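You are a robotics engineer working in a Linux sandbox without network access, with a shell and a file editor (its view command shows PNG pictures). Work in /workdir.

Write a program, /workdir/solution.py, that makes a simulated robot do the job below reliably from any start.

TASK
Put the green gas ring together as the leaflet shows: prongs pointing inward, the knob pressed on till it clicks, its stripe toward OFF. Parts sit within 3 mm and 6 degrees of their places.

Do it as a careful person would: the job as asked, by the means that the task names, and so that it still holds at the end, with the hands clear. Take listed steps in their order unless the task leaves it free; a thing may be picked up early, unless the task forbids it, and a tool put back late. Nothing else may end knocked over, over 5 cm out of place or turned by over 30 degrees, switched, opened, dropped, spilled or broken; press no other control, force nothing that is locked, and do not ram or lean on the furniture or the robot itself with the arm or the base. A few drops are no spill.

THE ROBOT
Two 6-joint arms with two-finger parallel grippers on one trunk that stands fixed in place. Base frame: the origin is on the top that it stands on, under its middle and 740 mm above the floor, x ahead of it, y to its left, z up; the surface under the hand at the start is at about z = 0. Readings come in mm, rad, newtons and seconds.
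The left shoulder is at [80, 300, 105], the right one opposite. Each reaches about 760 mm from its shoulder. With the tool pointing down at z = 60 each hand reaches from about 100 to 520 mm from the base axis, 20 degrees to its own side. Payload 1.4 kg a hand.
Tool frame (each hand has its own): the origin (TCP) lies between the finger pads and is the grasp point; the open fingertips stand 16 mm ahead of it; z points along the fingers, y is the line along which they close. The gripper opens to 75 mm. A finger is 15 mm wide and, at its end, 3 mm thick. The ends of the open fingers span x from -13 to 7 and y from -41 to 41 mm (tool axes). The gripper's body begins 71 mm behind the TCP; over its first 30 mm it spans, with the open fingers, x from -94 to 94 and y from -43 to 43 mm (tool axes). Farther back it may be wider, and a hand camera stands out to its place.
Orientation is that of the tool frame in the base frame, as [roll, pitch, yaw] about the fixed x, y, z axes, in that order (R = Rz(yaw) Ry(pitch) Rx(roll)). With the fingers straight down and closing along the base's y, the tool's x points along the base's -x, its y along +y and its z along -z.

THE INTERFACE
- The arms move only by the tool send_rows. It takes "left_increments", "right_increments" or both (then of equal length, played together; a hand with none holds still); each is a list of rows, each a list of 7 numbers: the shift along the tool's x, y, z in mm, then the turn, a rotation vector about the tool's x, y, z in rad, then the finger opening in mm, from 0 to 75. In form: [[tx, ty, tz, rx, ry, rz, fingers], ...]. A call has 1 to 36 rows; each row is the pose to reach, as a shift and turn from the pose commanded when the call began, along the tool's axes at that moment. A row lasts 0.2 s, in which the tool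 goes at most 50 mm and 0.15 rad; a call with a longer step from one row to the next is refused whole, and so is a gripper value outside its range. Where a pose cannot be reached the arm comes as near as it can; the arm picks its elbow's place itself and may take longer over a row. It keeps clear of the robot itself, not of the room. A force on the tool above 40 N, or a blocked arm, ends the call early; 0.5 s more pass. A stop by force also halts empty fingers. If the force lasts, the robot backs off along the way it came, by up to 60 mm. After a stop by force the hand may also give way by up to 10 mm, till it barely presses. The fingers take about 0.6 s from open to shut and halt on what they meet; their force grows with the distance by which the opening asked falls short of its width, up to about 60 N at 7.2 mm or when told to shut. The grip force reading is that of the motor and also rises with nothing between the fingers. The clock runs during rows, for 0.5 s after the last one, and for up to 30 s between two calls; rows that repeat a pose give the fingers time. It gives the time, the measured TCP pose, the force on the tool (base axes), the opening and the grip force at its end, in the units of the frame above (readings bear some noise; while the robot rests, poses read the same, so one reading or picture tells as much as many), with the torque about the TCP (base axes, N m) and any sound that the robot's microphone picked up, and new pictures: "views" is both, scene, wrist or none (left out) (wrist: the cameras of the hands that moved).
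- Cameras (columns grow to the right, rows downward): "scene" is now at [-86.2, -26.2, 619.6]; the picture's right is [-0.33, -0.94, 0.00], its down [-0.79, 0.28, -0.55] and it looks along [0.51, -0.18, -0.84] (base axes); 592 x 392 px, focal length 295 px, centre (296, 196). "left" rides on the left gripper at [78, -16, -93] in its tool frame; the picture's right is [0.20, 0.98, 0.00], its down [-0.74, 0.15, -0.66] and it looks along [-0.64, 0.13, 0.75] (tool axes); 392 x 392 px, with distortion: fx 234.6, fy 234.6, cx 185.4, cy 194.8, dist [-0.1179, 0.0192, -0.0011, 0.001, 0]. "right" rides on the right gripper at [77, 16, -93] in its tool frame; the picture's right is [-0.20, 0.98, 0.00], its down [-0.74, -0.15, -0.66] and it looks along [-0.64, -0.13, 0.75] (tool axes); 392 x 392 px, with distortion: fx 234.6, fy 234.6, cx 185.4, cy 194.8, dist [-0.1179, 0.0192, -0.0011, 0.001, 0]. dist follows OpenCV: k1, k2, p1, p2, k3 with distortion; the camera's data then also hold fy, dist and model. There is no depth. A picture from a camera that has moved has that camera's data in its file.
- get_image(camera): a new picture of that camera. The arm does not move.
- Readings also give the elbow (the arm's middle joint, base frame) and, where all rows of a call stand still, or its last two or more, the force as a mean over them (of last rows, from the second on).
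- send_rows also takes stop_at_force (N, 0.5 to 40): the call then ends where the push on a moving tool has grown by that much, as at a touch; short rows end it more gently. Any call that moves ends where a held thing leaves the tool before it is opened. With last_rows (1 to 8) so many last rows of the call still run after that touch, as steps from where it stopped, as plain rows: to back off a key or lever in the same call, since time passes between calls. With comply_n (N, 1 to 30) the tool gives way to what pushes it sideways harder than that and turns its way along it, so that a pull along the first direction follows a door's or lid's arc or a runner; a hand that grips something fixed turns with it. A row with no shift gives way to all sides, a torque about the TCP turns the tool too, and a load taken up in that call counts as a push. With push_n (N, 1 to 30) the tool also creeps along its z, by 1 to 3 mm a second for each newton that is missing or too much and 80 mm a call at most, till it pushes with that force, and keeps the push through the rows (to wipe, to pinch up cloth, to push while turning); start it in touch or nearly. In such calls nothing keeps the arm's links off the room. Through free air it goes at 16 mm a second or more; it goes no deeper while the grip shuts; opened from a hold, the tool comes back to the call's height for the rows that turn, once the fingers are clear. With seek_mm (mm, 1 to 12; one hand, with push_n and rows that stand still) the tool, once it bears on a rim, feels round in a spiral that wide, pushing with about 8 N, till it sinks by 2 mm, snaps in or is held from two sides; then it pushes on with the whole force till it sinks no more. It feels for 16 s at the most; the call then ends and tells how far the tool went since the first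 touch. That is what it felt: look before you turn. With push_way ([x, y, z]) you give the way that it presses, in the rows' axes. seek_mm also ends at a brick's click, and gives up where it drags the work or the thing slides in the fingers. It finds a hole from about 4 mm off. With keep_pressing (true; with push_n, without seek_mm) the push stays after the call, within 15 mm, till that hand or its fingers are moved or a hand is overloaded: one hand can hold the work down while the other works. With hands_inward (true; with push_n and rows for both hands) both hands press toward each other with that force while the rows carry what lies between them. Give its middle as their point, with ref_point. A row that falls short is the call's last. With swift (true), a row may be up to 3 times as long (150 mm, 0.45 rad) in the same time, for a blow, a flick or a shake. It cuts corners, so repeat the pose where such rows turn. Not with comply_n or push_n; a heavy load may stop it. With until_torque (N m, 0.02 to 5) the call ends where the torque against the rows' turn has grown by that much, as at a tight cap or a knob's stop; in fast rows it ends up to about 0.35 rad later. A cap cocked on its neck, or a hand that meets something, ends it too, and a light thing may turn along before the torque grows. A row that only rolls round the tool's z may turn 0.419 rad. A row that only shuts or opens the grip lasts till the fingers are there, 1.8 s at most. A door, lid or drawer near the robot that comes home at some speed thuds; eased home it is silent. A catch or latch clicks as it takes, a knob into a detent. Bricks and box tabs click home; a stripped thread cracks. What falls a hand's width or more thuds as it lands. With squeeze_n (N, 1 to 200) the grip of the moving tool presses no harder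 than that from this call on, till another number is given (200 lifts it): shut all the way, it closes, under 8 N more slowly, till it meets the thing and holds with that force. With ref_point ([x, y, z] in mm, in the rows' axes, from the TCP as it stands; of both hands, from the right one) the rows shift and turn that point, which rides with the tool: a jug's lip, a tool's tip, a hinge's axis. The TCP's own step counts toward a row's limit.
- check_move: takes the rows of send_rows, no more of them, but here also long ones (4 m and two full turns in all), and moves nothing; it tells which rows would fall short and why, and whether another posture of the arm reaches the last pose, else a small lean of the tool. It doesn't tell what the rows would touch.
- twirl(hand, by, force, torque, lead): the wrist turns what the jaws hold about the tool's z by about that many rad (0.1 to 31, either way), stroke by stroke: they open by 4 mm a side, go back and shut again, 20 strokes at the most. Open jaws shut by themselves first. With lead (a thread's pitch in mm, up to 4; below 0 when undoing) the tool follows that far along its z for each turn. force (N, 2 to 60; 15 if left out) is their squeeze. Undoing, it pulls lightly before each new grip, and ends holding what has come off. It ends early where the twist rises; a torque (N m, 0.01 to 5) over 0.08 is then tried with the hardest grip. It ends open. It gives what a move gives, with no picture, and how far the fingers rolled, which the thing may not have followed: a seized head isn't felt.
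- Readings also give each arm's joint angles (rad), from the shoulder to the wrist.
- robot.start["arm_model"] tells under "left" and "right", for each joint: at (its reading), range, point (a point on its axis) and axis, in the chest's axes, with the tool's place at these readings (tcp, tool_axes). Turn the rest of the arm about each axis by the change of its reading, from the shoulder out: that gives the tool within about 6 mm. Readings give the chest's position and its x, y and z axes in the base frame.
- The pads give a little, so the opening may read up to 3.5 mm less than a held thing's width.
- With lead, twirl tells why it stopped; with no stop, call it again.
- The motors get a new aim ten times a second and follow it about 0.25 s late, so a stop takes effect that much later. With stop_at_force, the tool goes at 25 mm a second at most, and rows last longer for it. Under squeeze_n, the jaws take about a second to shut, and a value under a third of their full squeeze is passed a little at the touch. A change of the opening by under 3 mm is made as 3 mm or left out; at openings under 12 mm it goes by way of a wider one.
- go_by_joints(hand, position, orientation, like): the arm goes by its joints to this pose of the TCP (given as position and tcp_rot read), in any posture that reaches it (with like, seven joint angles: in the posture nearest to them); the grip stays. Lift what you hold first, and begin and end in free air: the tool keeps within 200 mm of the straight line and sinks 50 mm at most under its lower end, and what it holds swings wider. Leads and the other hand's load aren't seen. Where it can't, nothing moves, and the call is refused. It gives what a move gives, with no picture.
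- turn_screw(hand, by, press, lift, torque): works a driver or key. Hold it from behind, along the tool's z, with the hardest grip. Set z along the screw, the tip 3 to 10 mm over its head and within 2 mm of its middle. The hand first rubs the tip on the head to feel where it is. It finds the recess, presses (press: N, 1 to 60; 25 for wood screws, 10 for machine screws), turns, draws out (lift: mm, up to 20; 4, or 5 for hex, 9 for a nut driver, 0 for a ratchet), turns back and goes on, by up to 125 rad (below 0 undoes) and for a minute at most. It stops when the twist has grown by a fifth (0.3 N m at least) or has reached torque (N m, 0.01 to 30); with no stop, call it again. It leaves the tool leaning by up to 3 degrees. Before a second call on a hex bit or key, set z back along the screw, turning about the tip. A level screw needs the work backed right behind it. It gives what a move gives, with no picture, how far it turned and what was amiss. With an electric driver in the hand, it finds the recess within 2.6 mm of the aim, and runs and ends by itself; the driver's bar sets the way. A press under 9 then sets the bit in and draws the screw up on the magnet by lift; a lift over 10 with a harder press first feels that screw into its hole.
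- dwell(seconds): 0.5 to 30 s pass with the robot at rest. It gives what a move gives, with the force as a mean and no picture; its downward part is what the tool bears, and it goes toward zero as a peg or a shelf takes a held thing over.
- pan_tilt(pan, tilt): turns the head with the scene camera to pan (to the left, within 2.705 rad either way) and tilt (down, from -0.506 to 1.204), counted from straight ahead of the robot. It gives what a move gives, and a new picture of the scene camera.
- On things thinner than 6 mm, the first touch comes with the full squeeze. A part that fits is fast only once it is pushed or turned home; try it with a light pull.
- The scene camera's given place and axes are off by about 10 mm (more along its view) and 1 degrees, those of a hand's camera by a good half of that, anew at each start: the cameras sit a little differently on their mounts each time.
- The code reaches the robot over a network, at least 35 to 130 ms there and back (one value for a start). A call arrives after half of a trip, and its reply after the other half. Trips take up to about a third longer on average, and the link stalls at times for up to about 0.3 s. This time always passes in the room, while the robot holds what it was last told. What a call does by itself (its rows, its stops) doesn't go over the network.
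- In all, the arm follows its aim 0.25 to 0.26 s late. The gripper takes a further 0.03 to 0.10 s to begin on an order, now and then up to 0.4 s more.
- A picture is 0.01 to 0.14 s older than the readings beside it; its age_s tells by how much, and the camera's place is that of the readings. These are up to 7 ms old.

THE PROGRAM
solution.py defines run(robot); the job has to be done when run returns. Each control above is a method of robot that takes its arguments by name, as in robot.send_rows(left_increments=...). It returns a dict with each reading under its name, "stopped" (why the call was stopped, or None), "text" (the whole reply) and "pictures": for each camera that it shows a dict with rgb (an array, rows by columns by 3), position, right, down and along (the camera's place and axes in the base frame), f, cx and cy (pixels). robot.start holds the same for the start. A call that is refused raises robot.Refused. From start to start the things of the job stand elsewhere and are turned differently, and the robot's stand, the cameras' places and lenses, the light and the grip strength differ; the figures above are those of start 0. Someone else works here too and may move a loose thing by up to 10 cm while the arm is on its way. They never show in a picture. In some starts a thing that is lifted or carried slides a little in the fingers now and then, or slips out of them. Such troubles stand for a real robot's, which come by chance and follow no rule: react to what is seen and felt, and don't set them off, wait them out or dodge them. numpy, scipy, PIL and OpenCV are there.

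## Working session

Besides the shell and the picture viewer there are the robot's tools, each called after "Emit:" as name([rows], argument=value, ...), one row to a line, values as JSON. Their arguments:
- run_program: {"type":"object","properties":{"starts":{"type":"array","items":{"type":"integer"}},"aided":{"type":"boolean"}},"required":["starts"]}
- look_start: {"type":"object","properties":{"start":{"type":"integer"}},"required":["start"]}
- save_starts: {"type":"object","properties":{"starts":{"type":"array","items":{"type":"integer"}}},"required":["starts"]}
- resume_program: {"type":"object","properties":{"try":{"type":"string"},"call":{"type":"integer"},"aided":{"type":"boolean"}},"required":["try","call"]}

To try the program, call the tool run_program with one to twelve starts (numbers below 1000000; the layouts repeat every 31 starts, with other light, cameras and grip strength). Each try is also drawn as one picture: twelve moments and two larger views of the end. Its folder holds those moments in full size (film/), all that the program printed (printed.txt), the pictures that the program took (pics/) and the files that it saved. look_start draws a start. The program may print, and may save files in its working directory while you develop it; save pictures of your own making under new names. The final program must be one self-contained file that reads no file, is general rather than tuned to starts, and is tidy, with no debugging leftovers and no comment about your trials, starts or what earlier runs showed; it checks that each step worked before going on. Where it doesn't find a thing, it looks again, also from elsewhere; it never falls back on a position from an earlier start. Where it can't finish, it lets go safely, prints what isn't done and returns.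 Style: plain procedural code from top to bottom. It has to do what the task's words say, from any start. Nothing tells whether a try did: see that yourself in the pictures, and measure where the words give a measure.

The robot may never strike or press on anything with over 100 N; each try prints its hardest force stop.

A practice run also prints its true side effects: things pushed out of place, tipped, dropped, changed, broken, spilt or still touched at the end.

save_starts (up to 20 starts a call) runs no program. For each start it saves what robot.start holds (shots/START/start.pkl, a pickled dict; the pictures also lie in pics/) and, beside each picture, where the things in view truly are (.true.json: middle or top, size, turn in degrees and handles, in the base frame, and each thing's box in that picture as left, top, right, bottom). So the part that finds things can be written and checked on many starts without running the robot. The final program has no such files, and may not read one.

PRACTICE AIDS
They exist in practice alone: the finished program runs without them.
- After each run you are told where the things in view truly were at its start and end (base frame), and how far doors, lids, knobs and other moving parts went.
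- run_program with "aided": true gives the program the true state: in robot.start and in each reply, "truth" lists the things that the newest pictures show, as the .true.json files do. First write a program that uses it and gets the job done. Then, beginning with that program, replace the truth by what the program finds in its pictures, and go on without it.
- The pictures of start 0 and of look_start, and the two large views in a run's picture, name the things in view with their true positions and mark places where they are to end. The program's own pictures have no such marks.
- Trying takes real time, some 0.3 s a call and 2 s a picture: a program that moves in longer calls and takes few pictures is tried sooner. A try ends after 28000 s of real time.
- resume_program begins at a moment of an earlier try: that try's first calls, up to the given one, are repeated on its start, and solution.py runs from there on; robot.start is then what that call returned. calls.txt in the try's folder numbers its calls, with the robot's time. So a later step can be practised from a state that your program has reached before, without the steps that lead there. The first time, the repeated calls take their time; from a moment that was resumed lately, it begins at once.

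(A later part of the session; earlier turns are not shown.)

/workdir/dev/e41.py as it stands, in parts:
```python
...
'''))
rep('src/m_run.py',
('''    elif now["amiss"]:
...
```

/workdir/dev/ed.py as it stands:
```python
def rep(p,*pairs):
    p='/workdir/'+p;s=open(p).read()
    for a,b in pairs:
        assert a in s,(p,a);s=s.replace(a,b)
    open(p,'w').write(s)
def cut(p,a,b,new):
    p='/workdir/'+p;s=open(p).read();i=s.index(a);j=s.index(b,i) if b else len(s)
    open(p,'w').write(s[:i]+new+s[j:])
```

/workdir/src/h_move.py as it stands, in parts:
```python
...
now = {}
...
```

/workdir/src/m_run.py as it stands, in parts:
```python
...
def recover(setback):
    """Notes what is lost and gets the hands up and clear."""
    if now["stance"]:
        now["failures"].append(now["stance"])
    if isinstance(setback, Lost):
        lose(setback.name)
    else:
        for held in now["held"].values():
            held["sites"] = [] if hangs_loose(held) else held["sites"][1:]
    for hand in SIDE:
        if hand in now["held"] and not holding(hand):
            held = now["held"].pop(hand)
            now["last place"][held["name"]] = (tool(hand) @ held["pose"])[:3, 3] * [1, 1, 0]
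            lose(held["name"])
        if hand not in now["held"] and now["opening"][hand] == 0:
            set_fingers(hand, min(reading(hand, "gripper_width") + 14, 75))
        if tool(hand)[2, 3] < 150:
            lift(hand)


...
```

```bash
cd /workdir; python3 - <<'EOF'
import sys;sys.path.insert(0,'dev')
from ed import *
rep('src/m_run.py',('''        now["failures"].append(now["stance"])
''','''        now["failures"].append(now["stance"])
        now["stance"] = None
'''))
EOF
for r in 131 137; do echo == $r; awk '/INJECT prong/{p=1} p' runs/030_start$r/trace.txt | grep -v "fit \|settle\|   true\|   prong\|held\|STOP" | cut -c1-170 | head -70; done
```

```text
== 131
616 #78 INJECT prong 0 0.47 [ 330. -233.  150.]
616 #78 SETBACK injected drop
630 #81   outlined 1473 [2.34 2.33 2.31 2.3  2.3 ]
630 #81   measured [0.42 0.51 0.56] [ 372.14 -232.05    7.33] [-0.13  0.99  0.04]
630 #81   measured [0.42 0.63 0.69] [ 372.68 -232.03    6.54] [-0.21  0.98  0.06]
630 #81   measured [0.43 0.58 0.61] [ 372.45 -232.02    6.51] [-0.19  0.98  0.07]
630 #81   measured [0.4  0.42 0.47] [ 371.38 -232.07    7.17] [-0.08  0.99  0.08]
630 #81   measured [0.43 0.46 0.5 ] [ 371.83 -231.99    6.26] [-0.14  0.98  0.12]
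630 #81 PRONG at [ 370.  -214.6    2.7] 87 [-0.21  0.98  0.06] ([371.0, -204.0, 7.0], 87)
630 #81 SETBACK lost sight of the prong 0
674 #84   outlined 1187 [2.3  2.26 2.25 2.23 2.22]
674 #84   measured [0.42 0.55 0.72] [ 371.24 -232.44    8.61] [-0.16  0.99  0.04]
674 #84   measured [0.42 0.54 0.72] [ 371.35 -232.46    8.41] [-0.17  0.98  0.05]
674 #84   measured [0.41 0.53 0.63] [ 370.98 -232.27    9.12] [-0.11  0.99  0.03]
674 #84   measured [0.42 0.55 0.72] [ 371.33 -232.47    8.45] [-0.17  0.98  0.05]
674 #84   measured [0.39 0.48 0.5 ] [ 370.9  -232.5     8.73] [-0.07  1.    0.02]
674 #84 PRONG at [ 368.2 -214.9    5.7] 87 [-0.16  0.99  0.04] ([371.0, -204.0, 7.0], 87)
709 #85 LEG prong 0 right 11.30 90 21.60 None [201.  86.]
751 #90 grip prong 0 [ 0.02  1.48 13.88  1.18  0.98  0.15]
751 #90 SETBACK the fingers do not come round the prong 0
754 #90 SETBACK lost sight of the prong 0
797 #93   outlined 1564 [2.75 2.72 2.72 2.72 2.69]
797 #93   measured [0.39 0.46 0.49] [ 364.61 -234.41   15.84] [-0.14  0.99  0.03]
797 #93   measured [0.41 0.5  0.57] [ 364.26 -234.72   15.92] [-0.21  0.98  0.03]
797 #93   measured [0.33 0.38 0.41] [ 363.54 -233.9    16.14] [-0.02  1.    0.06]
797 #93   measured [0.53 0.56 0.62] [ 369.21 -231.62    8.27] [-0.2   0.97  0.09]
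797 #93   measured [0.23 0.29 0.4 ] [ 357.91 -231.24   21.5 ] [0.02 0.99 0.13]
797 #93 PRONG at [ 366.6 -214.2    4.3] 85 [-0.2   0.97  0.09] ([371.0, -204.0, 7.0], 87)
797 #93 SETBACK lost sight of the prong 0
837 #96   outlined 1220 [2.29 2.25 2.22 2.17 2.16]
837 #96   measured [0.11 0.29 0.45] [ 360.24 -245.15    1.52] [-0.74 -0.46  0.49]
837 #96   measured [0.22 0.3  0.48] [ 362.98 -245.2     5.09] [-0.79 -0.47  0.39]
837 #96   measured [0.08 0.15 0.56] [ 344.31 -231.01   24.19] [-0.73 -0.41  0.54]
837 #96   measured [0.2  0.32 0.36] [ 351.93 -231.72   26.41] [-0.03  0.99  0.12]
837 #96   measured [0.32 0.45 0.52] [ 359.77 -235.74   22.15] [-0.17  0.99 -0.03]
837 #96 PRONG at [ 356.1 -218.3   19.7] 92 [-0.17  0.99 -0.03] ([371.0, -204.0, 7.0], 87)
871 #97 LEG prong 0 right 31.74 72 21.60 None [264. 124.]
913 #101 grip prong 0 [ 2.56 -1.52  4.42  0.98  1.99  0.37]
929 #102 grip prong 0 [ 3.67 -0.82  0.91  0.49  1.1   0.1 ]
941 #103 grip prong 0 [ 4.   -0.51 -0.29 -0.4   0.06  1.12]
957 #103 SETBACK the fingers do not come round the prong 0
959 #103 SETBACK lost sight of the prong 0
991 #106   outlined 1412 [2.47 2.45 2.42 2.41 2.41]
991 #106   measured [0.39 0.44 0.45] [ 358.54 -231.35    6.06] [-0.02  1.    0.08]
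991 #106   measured [0.44 0.45 0.5 ] [ 358.71 -231.55    6.35] [-0.15  0.98  0.15]
991 #106   measured [0.43 0.44 0.47] [ 358.51 -231.24    6.6 ] [-0.1   0.99  0.14]
991 #106   measured [0.09 0.19 0.2 ] [ 347.07 -233.54   16.61] [-0.62 -0.75  0.24]
991 #106   measured [0.36 0.44 0.44] [ 358.35 -231.14    5.64] [0.03 1.   0.08]
991 #106 PRONG at [ 356.5 -214.     2.7] 81 [-0.15  0.98  0.15] ([360.0, -204.0, 7.0], 84)
991 #106 SETBACK lost sight of the prong 0
1026 #109   outlined 1031 [1.91 1.89 1.86 1.86 1.79]
1026 #109   measured [0.14 0.19 0.5 ] [ 344.15 -233.92   20.31] [-0.79 -0.48  0.38]
1026 #109   measured [0.14 0.21 0.4 ] [ 337.82 -235.13   22.68] [-0.67 -0.65  0.36]
1026 #109   measured [0.1  0.12 0.48] [ 338.77 -231.86   22.11] [-0.74 -0.47  0.48]
1026 #109   measured [0.12 0.2  0.4 ] [ 340.96 -237.76   20.83] [-0.64 -0.7   0.31]
1026 #109   measured [0.14 0.22 0.38] [ 332.3  -234.95   24.5 ] [-0.55 -0.72  0.43]
1042 #112   outlined 2172 [2.76 2.75 2.74 2.72 2.72]
1042 #112   measured [0.18 0.2  0.36] [ 345.79 -234.51   13.44] [-0.55 -0.72  0.42]
1042 #112   measured [0.19 0.33 0.38] [ 348.94 -236.59    4.6 ] [-0.3  -0.85  0.43]
1042 #112   measured [0.15 0.16 0.35] [ 344.31 -233.28   15.03] [-0.59 -0.68  0.44]
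1042 #112   measured [0.2  0.32 0.39] [ 349.75 -237.      5.06] [-0.3  -0.88  0.38]
1042 #112   measured [0.27 0.29 0.35] [ 356.92 -231.15    7.31] [0.19 0.93 0.32]
1055 #115   outlined 1419 [1.36 1.35 1.31 1.3  1.29]
1055 #115   measured [0.06 0.09 0.58] [ 173.58 -165.99   14.98] [ 0.96  0.25 -0.13]
1055 #115   measured [0.06 0.08 0.59] [ 169.87 -165.66   17.1 ] [ 0.97  0.25 -0.04]
1055 #115   measured [0.06 0.07 0.61] [ 171.84 -166.53   18.6 ] [0.97 0.25 0.05]
1055 #115   measured [0.06 0.08 0.58] [ 181.74 -168.56   17.32] [ 0.96  0.25 -0.11]
1055 #115   measured [0.04 0.05 0.57] [ 190.37 -170.13   15.51] [ 0.96 -0.26 -0.13]
1071 #118   outlined 559 [1.52 1.48 1.47 1.45 1.43]
1071 #118   measured [0.3  0.51 0.83] [ 372.69 -228.08    3.06] [ 0.02 -0.97  0.24]
== 137
852 #109 INJECT prong 2 0.48 [311.  73. 184.]
852 #109 SETBACK injected drop
866 #112   outlined 605 [0.97 0.96 0.92 0.92 0.92]
866 #112   measured [0.32 0.52 0.71] [393.81 -29.35  14.99] [ 0.04  0.72 -0.69]
866 #112   measured [0.32 0.37 0.54] [395.16 -30.98  14.11] [ 0.08  0.7  -0.71]
866 #112   measured [0.1  0.44 0.63] [397.96 -28.18  14.9 ] [0.01 0.71 0.7 ]
866 #112   measured [0.25 0.61 0.69] [384.75 -19.93  25.29] [-0.05  0.73 -0.68]
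866 #112   measured [0.31 0.35 0.57] [394.02 -31.81  13.45] [ 0.08  0.69 -0.72]
866 #112 PRONG at [400.5 -12.5  29.9] 133 [-0.05  0.73 -0.68] ([402.0, -17.0, 3.0], 90)
911 #113 SETBACK lost sight of the prong 2
935 #116   outlined 673 [1.45 1.37 1.36 1.33 1.32]
935 #116   measured [0.34 0.36 0.54] [398.73 -28.73   4.45] [ 0.23 -0.97 -0.03]
935 #116   measured [0.27 0.29 0.55] [396.83 -26.48   7.25] [ 0.2  -0.97 -0.13]
935 #116   measured [0.16 0.27 0.37] [395.41 -25.94  13.36] [ 0.56 -0.83 -0.09]
935 #116   measured [0.32 0.37 0.56] [398.84 -28.83   4.26] [ 0.2  -0.98 -0.02]
935 #116   measured [0.17 0.32 0.34] [391.2  -23.61  15.56] [ 0.5  -0.86 -0.11]
935 #116 PRONG at [402.7 -11.6   7.7] 91 [ 0.2  -0.98 -0.02] ([402.0, -17.0, 3.0], 90)
935 #116 SETBACK lost sight of the prong 2
986 #119   outlined 1060 [3.38 3.32 3.25 3.21 3.2 ]
986 #119   measured [0.74 0.77 0.78] [396.44 -24.76   2.89] [ 0.04 -1.    0.01]
986 #119   measured [0.76 0.79 0.8 ] [396.44 -24.79   2.92] [ 0.02 -1.    0.02]
986 #119   measured [0.77 0.8  0.8 ] [396.43 -24.84   3.04] [ 0.01 -1.    0.02]
986 #119   measured [0.76 0.79 0.8 ] [396.42 -24.83   3.02] [ 0.02 -1.    0.02]
986 #119   measured [0.51 0.53 0.58] [395.77 -25.44   2.64] [ 0.22 -0.97 -0.05]
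986 #119 PRONG at [400.4  -7.3   3.1] 89 [ 0.01 -1.    0.02] ([402.0, -17.0, 3.0], 90)
1020 #120 LEG prong 2 right 12.22 -53 21.60 None [111.   8.]
1032 #122 grip prong 2 [ 2.2  -1.   -0.53  0.08  0.62 -0.52]
1040 #123 grip prong 2 [ 0.99  0.33  0.43  0.12  0.13 -0.14]
1061 #125 press right joints allow a turn about the tool's z of: [0.349, -3.84] [1.2, -2.0, 4.6]
1093 #128   outlined 4232 [2.35 2.34 2.33 2.32 2.31]
1093 #128   measured [0.09 0.12 0.45] [ -3.66 -15.8   65.11] [0.92 0.38 0.1 ]
1093 #128   measured [0.09 0.2  0.39] [-2.29 -9.4  63.96] [0.86 0.45 0.23]
1093 #128   measured [0.07 0.19 0.4 ] [ -0.44 -13.89  61.09] [0.87 0.42 0.27]
1093 #128   measured [0.1  0.14 0.45] [ -0.94 -15.56  65.52] [0.92 0.37 0.16]
1093 #128   measured [0.11 0.15 0.38] [ -4.6  -12.4   66.76] [0.95 0.3  0.08]
1113 #131   outlined 2717 [1.74 1.71 1.71 1.7  1.7 ]
1113 #131   measured [0.11 0.3  0.31] [14.97  6.15 78.8 ] [0.91 0.35 0.21]
1113 #131   measured [0.15 0.15 0.37] [ -0.18 -13.76  83.3 ] [-0.81 -0.35  0.48]
1113 #131   measured [0.13 0.2  0.22] [ 8.72  6.37 77.19] [0.82 0.55 0.15]
1113 #131   measured [0.1  0.2  0.34] [15.47  4.76 83.7 ] [0.95 0.2  0.25]
1113 #131   measured [0.13 0.32 0.34] [14.29  5.37 81.81] [0.85 0.49 0.2 ]
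1142 #134   outlined 592 [1.28 1.26 1.2  1.2  1.17]
1142 #134   measured [0.08 0.22 0.34] [ 10.62 -18.86  67.  ] [ 0.86 -0.32  0.39]
1142 #134   measured [0.12 0.16 0.34] [ 14.74 -27.95  79.49] [0.9  0.04 0.43]
1142 #134   measured [0.06 0.22 0.35] [ 10.93 -34.66  75.56] [ 0.87 -0.29  0.41]
1142 #134   measured [0.08 0.14 0.38] [ 18.01 -31.85  81.74] [0.89 0.04 0.45]
1142 #134   measured [0.13 0.14 0.18] [ 14.81 -33.57  78.96] [0.87 0.22 0.45]
1174 #137   outlined 2090 [1.78 1.78 1.76 1.76 1.75]
1174 #137   measured [0.1  0.16 0.17] [-14.41 -15.86  68.19] [-0.66 -0.65  0.38]
1174 #137   measured [0.12 0.17 0.19] [-15.46 -14.4   68.64] [-0.76 -0.53  0.38]
1174 #137   measured [0.06 0.11 0.14] [ -9.79 -34.57  66.5 ] [-0.73  0.66 -0.18]
1174 #137   measured [0.09 0.11 0.14] [ -9.31 -31.42  66.33] [-0.64  0.75 -0.17]
1174 #137   measured [0.07 0.19 0.2 ] [-16.98 -18.01  67.38] [-0.7  -0.54  0.47]
1194 #140   outlined 599 [0.71 0.7  0.68 0.67 0.65]
1194 #140   measured [0.16 0.19 0.23] [278.59  80.3   76.11] [ 0.97 -0.26 -0.02]
1194 #140   measured [0.16 0.17 0.34] [282.37  72.57  76.6 ] [ 0.94 -0.34  0.08]
1194 #140   measured [0.16 0.19 0.24] [277.61  73.63  79.53] [ 0.94 -0.24  0.22]
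1194 #140   measured [0.09 0.21 0.21] [279.8   82.08  74.38] [ 0.97 -0.21 -0.11]
1194 #140   measured [0.1  0.21 0.26] [271.04  83.95  79.23] [ 0.74  0.32 -0.59]
1212 #143   outlined 576 [0.81 0.74 0.73 0.73 0.72]
1212 #143   measured [0.04 0.07 0.59] [121.81  22.93  58.19] [-0.49  0.01  0.87]
1212 #143   measured [0.   0.09 0.52] [ 22.72 252.92 108.54] [-0.36  0.25 -0.9 ]
1212 #143   measured [0.   0.08 0.59] [ 25.28 252.63 108.77] [-0.31  0.3  -0.9 ]
1212 #143   measured [0.   0.04 0.57] [ 25.93 252.69 109.68] [-0.15  0.45 -0.88]
1212 #143   measured [0.   0.11 0.46] [ 22.21 252.09 108.  ] [-0.35  0.26 -0.9 ]
1237 #146   outlined 237 [0.85 0.83 0.83 0.81 0.81]
1237 #146   measured [0.   0.16 0.52] [  9.83 -18.55  73.35] [ 0.89 -0.34  0.31]
1237 #146   measured [0.   0.18 0.35] [  9.68 -19.06  74.76] [ 0.97 -0.04  0.24]
1237 #146   measured [0.   0.22 0.35] [  6.51 -18.78  75.25] [ 0.73 -0.66  0.15]
1237 #146   measured [0.18 0.34 0.48] [  7.85 -18.08  72.37] [ 0.75 -0.61  0.24]
```

```bash
cd /workdir; cat dev/q32.py dev/sv.py; python3 dev/sv.py 030_start137 110,111,112,114,115,116,126,127,128 raw 2>&1 | tail -3
```

```text
from v0 import *
import sys
import v0;v0.trace=print
run,k,ids=sys.argv[1],int(sys.argv[2]),[int(a) for a in sys.argv[3:]]
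state(run,k);L=pickle.load(open(f'/workdir/runs/{run}/log.pkl','rb'))['shots']
room.setdefault('kit',[])
for h in list(now['held']):print(now['held'][h]['name']);now['held'].pop(h)
for n in PRONGS:
    if n in things and not things[n]['on']:forget(n)
shots=[]
for i in ids:
    s=dict(L[i]['shot']);s['camera']=camera_of(s);s['free']=beside_fingers(s);shots.append(s)
    print(i,s['hand'],s['camera'][:3,3].round(),s['camera'][:3,2].round(2))
tr=[t for i in ids for t in L[i]['truth'] or [] if 'prong' in t['name']]
tr=[t for t in tr if t.get('tilt',0)>15]
print(tr[-1:])
place=np.array(tr[-1]['centre'])*[1,1,0]+[20,-15,0] if tr else (L[ids[0]-1]['tool'][:3,3]*[1,1,0])
maps=[iron_map(s) for s in shots]
t0=time.time();Ts=outlined_prongs(shots,place);print(time.time()-t0)
F=[measured_prong(shots,T) for T in Ts];print(time.time()-t0)
T=Ts[0] if Ts else None;U=max(F,key=lambda f:f[0])[1] if F else None
for X in (T,U):
    if X is not None:print(apply(X,sum(bounds(shape_of('prong')))/2),np.arccos(X[2,2])/DEG,X[2,:3])
if U is not None:
    now['lost']=set();note_prong('prong x',U);print(things['prong x']['pose'][:3,3]-U[:3,3])
ims=[]
for s in shots:
    ims.append(draw(s,[(shape_of('prong'),inv(camera_of(s))@X) for X in [U if U is not None else T] if X is not None],1.4,(0,0,392,292)))
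for m in maps:ims.append(cv2.resize(np.dstack([np.uint8(127*(m+1))]*3)[:292],ims[0].shape[1::-1]))
save('a',grid(ims,len(shots)))
from v0 import *
import sys
L=pickle.load(open(f'/workdir/runs/{sys.argv[1]}/log.pkl','rb'))['shots']
ids=[int(a) for a in sys.argv[2:] if a.lstrip('-').isdigit()];raw='raw' in sys.argv
sc=2 if len(ids)<=6 else 1.5 if len(ids)<=9 else 1
ims=[]
for i in ids:
    x=L[i];s=dict(x['shot']);s['rgb']=(255*(s['rgb']/255)**.75).astype(np.uint8)
    im=draw(s,[] if raw else [(f['shape'],f['fit']['pose'] if f['fit'] else f['guess'],f['blockers'],f.get('free')) for f in x['fits']],sc,(20,0,372,290) if 'hand' in s else None)
    cv2.putText(im,str(i),(5,20),0,.7,(255,255,0),2);ims.append(im)
save('a',grid(ims,{1:1,2:2,4:2}.get(len(ids),3 if len(ids)<=9 else 5)))
  File "/workdir/dev/data.py", line 30, in grid
    h=max(i.shape[0] for i in ims);w=max(i.shape[1] for i in ims)
ValueError: max() iterable argument is empty
```

```bash
cd /workdir; python3 dev/sv.py 030_start137 110 111 112 114 115 116 126 127 128 raw 2>&1 | tail -3
```

```text
(no output)
```

View /workdir/v/a.png

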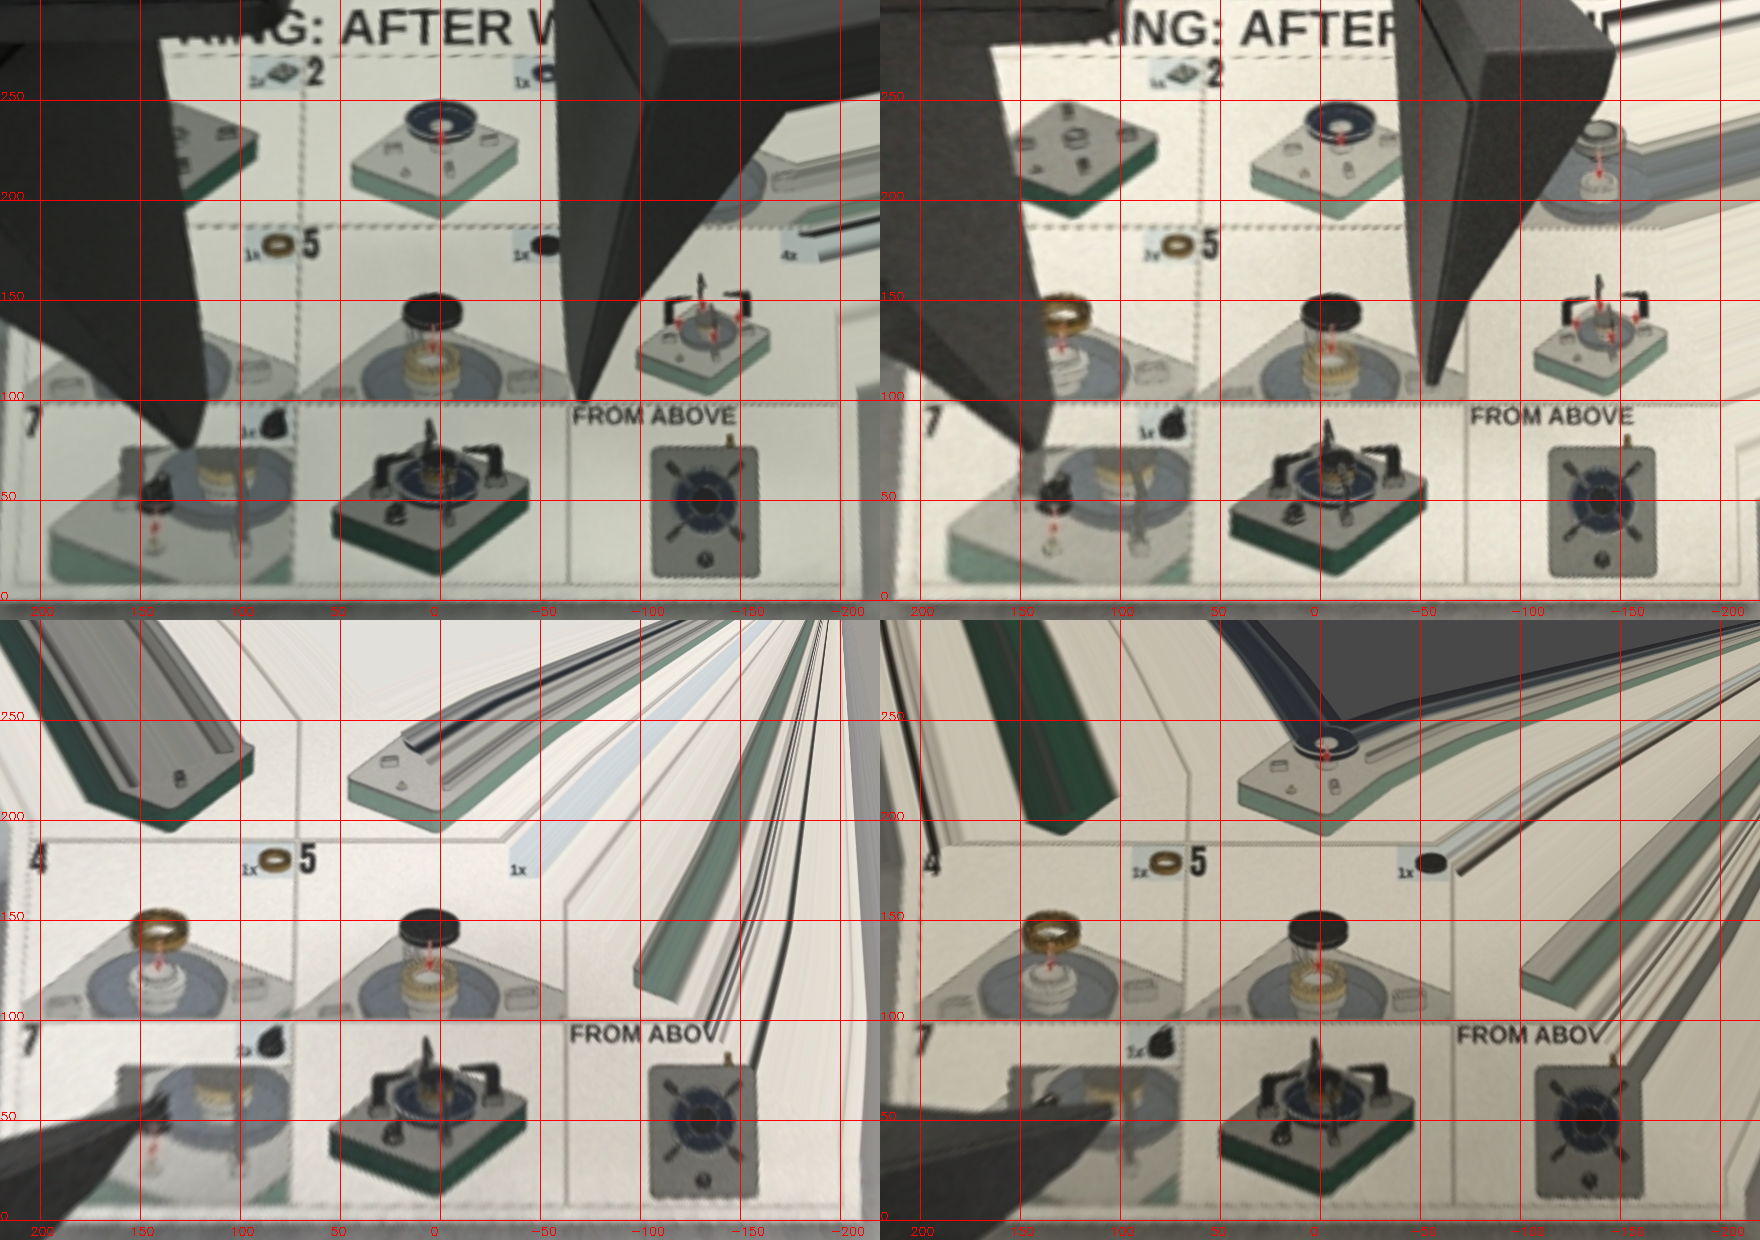

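```bash
cd /workdir/dev; sed -n 20,36p data.py; python3 sv.py 030_start137 110 111 112 114 115 116 126 127 128 raw; ls -la ../v/a.png
```

```text
        k1,k2,p1,p2,_=p['dist'];r=np.minimum(x*x+y*y,3);k=1+k1*r+k2*r*r
        x,y=x*k+2*p1*x*y+p2*(r+2*x*x),y*k+p1*(r+2*y*y)+2*p2*x*y
    return np.stack([p['f']*x+p['cx'],p['f']*y+p['cy']],-1)
def ap(T,X): return X@T[:3,:3].T+T[:3,3]
def ortho(p,Tco,x0,x1,y0,y1,z,s):
    X,Y=np.meshgrid(np.arange(x0,x1,1/s),np.arange(y1,y0,-1/s))
    uv=proj(p,ap(Tco,np.stack([X,Y,X*0+z],-1))).astype(np.float32)
    return cv2.remap(p['rgb'],uv[...,0],uv[...,1],cv2.INTER_CUBIC)
def save(n,im): cv2.imwrite(f'../v/{n}.png',im[...,::-1])
def grid(ims,c):
    h=max(i.shape[0] for i in ims);w=max(i.shape[1] for i in ims)
    M=np.zeros((h*((len(ims)+c-1)//c),w*c,3),np.uint8)
    for k,i in enumerate(ims):M[h*(k//c):h*(k//c)+i.shape[0],w*(k%c):w*(k%c)+i.shape[1]]=i
    return M
-rw-r--r-- 1 agent agent 2378053 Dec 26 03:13 ../v/a.png
```

View /workdir/v/a.png

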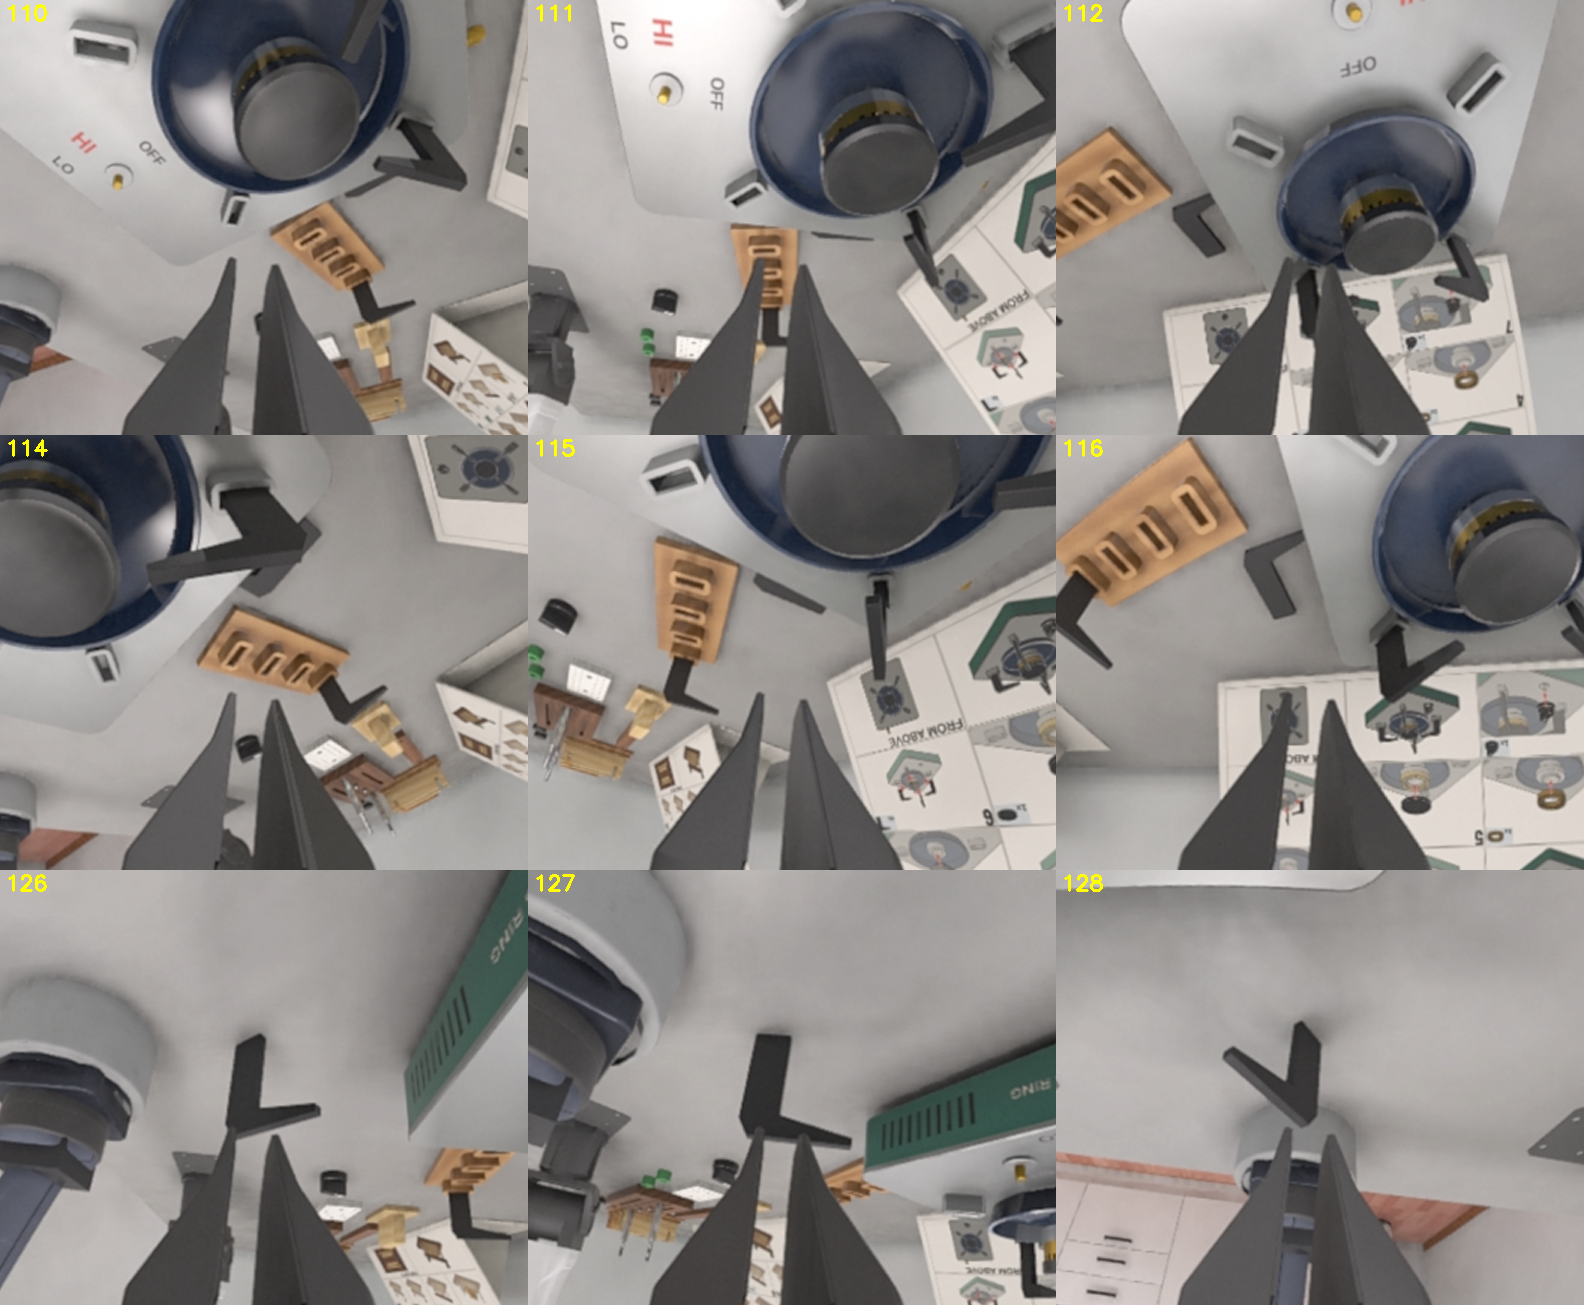

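```bash
cd /workdir/dev; python3 sv.py 030_start131 79 80 81 82 83 84 85 88 90 raw; cd ..; for r in 142 152; do echo == $r; awk '/INJECT prong/{p=1} p' runs/030_start$r/trace.txt | grep -v "fit \|settle\|   true\|   prong\|held\|STOP\|measured\|outlined" | cut -c1-170 | head -24; done
```

```text
== 142
932 #117 INJECT prong 3 0.69 [198. 324. 190.]
932 #117 SETBACK injected drop
954 #120 PRONG at [224.5 373.2  85.9] 63 [-0.21  0.87  0.45] ([232.0, 354.0, 75.0], 113)
965 #120   no reach right [1.45, 0.83, 0.93, 0.42, 2.13, 1.95] 15 right hand would fall short: row 10, 11, 12, 13, 14, 15 (row 10: the arm would meet the other arm; short
965 #120   no reach right [1.45, 0.83, 0.93, 0.42, 2.13, 1.95] 19 right hand would fall short: row 11, 12, 13, 14, 15, 16, 17, 18, 19 (row 11: the arm would meet the othe
965 #120   no reach right [1.45, 0.83, 0.93, 0.42, 2.13, 1.95] 17 right hand would fall short: row 12, 13, 14, 15, 16, 17 (row 12: the arm would meet the other arm; short
967 #120   no reach right [1.41, 0.78, 1.06, 0.29, 1.98, 1.9] 15 right hand would fall short: row 10, 11, 12, 13, 14, 15 (row 10: the arm would meet the other arm; short 
967 #120   no reach right [1.41, 0.78, 1.06, 0.29, 1.98, 1.9] 19 right hand would fall short: row 12, 13, 14, 15, 16, 17, 18, 19 (row 12: the arm would meet the other arm
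967 #120   no reach right [1.41, 0.78, 1.06, 0.29, 1.98, 1.9] 17 right hand would fall short: row 11, 12, 13, 14, 15, 16, 17 (row 11: the arm would meet the other arm; sh
969 #120   no reach right [1.43, 0.87, 0.84, 0.45, 2.06, 1.93] 19 right hand would fall short: row 11, 12, 13, 14, 15, 16, 17, 18, 19 (row 11: the arm would meet the othe
969 #120   no reach right [1.43, 0.87, 0.84, 0.45, 2.06, 1.93] 15 right hand would fall short: row 10, 11, 12, 13, 14, 15 (row 10: the arm would meet the other arm; short
969 #120   no reach right [1.43, 0.87, 0.84, 0.45, 2.06, 1.93] 18 right hand would fall short: row 11, 12, 13, 14, 15, 16, 17, 18 (row 11: the arm would meet the other ar
971 #120   no reach right [1.48, 0.91, 0.76, 0.58, 2.25, 2.0] 16 right hand would fall short: row 9, 10, 11, 12, 13, 14, 15, 16 (row 9: the arm would meet the other arm; 
971 #120   no reach right [1.48, 0.91, 0.76, 0.58, 2.25, 2.0] 18 right hand would fall short: row 10, 11, 12, 13, 14, 15, 16, 17, 18 (row 10: the arm would meet the other
971 #120   no reach right [1.48, 0.91, 0.76, 0.58, 2.25, 2.0] 20 right hand would fall short: row 12, 13, 14, 15, 16, 17, 18, 19, 20 (row 12: the arm would meet the other
973 #120   no reach right [1.43, 0.8, 0.94, 0.42, 2.06, 1.93] 15 right hand would fall short: row 10, 11, 12, 13, 14, 15 (row 10: the arm would meet the other arm; short 
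973 #120   no reach right [1.43, 0.8, 0.94, 0.42, 2.06, 1.93] 19 right hand would fall short: row 12, 13, 14, 15, 16, 17, 18, 19 (row 12: the arm would meet the other arm
973 #120   no reach right [1.43, 0.8, 0.94, 0.42, 2.06, 1.93] 21 right hand would fall short: row 14, 15, 16, 17, 18, 19, 20, 21 (row 14: the arm would meet the other arm
990 #121 SETBACK lost sight of the prong 3
1014 #127 PRONG at [232.8 344.3  75.4] 114 [-0.01 -0.91 -0.41] ([232.0, 354.0, 75.0], 113)
1014 #127 SETBACK lost sight of the prong 3
1118 #140 PRONG at [-14.9   8.4  91.9] 81 [ 0.89 -0.43  0.15] ([351.0, 175.0, 44.0], 0)
1118 #140 SETBACK lost sight of the prong 3
1229 #155 PRONG at [-25.4  33.1  57.6] 67 [-0.85 -0.36  0.39] ([351.0, 175.0, 44.0], 0)
== 152
691 #97 INJECT prong 1 0.51 [299. 194. 194.]
691 #97 SETBACK injected drop
790 #112 PRONG at [351.4 168.1  94. ] 104 [-0.97  0.   -0.24] ([356.0, 167.0, 94.0], 104)
790 #112 SETBACK lost sight of the prong 1
872 #121 PRONG at [318.   62.6  36. ] 147 [ 0.07  0.55 -0.84] ([359.0, 142.0, 90.0], 0)
872 #121 SETBACK lost sight of the prong 1
915 #124 PRONG at [352.8 167.4  93.1] 104 [-0.97 -0.   -0.25] ([356.0, 167.0, 94.0], 104)
915 #124 SETBACK lost sight of the prong 1
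1031 #142 PRONG at [351.1 166.6  93.9] 104 [-0.97  0.01 -0.24] ([356.0, 167.0, 94.0], 104)
1031 #142 SETBACK lost sight of the prong 1
1066 #145 PRONG at [353.3 167.3  93. ] 104 [-0.97 -0.   -0.24] ([356.0, 167.0, 94.0], 104)
1066 #145 SETBACK lost sight of the prong 1
1147 #157 PRONG at [158.1 238.9  29.5] 92 [ 0.93 -0.36 -0.04] ([356.0, 167.0, 94.0], 104)
1147 #157 SETBACK lost sight of the prong 1
1195 #160 PRONG at [ 47.7 319.   91.2] 147 [-0.23  0.5  -0.84] ([356.0, 167.0, 94.0], 104)
1195 #160 SETBACK lost sight of the prong 1
1195 #160 real 2313 cpu 439
```

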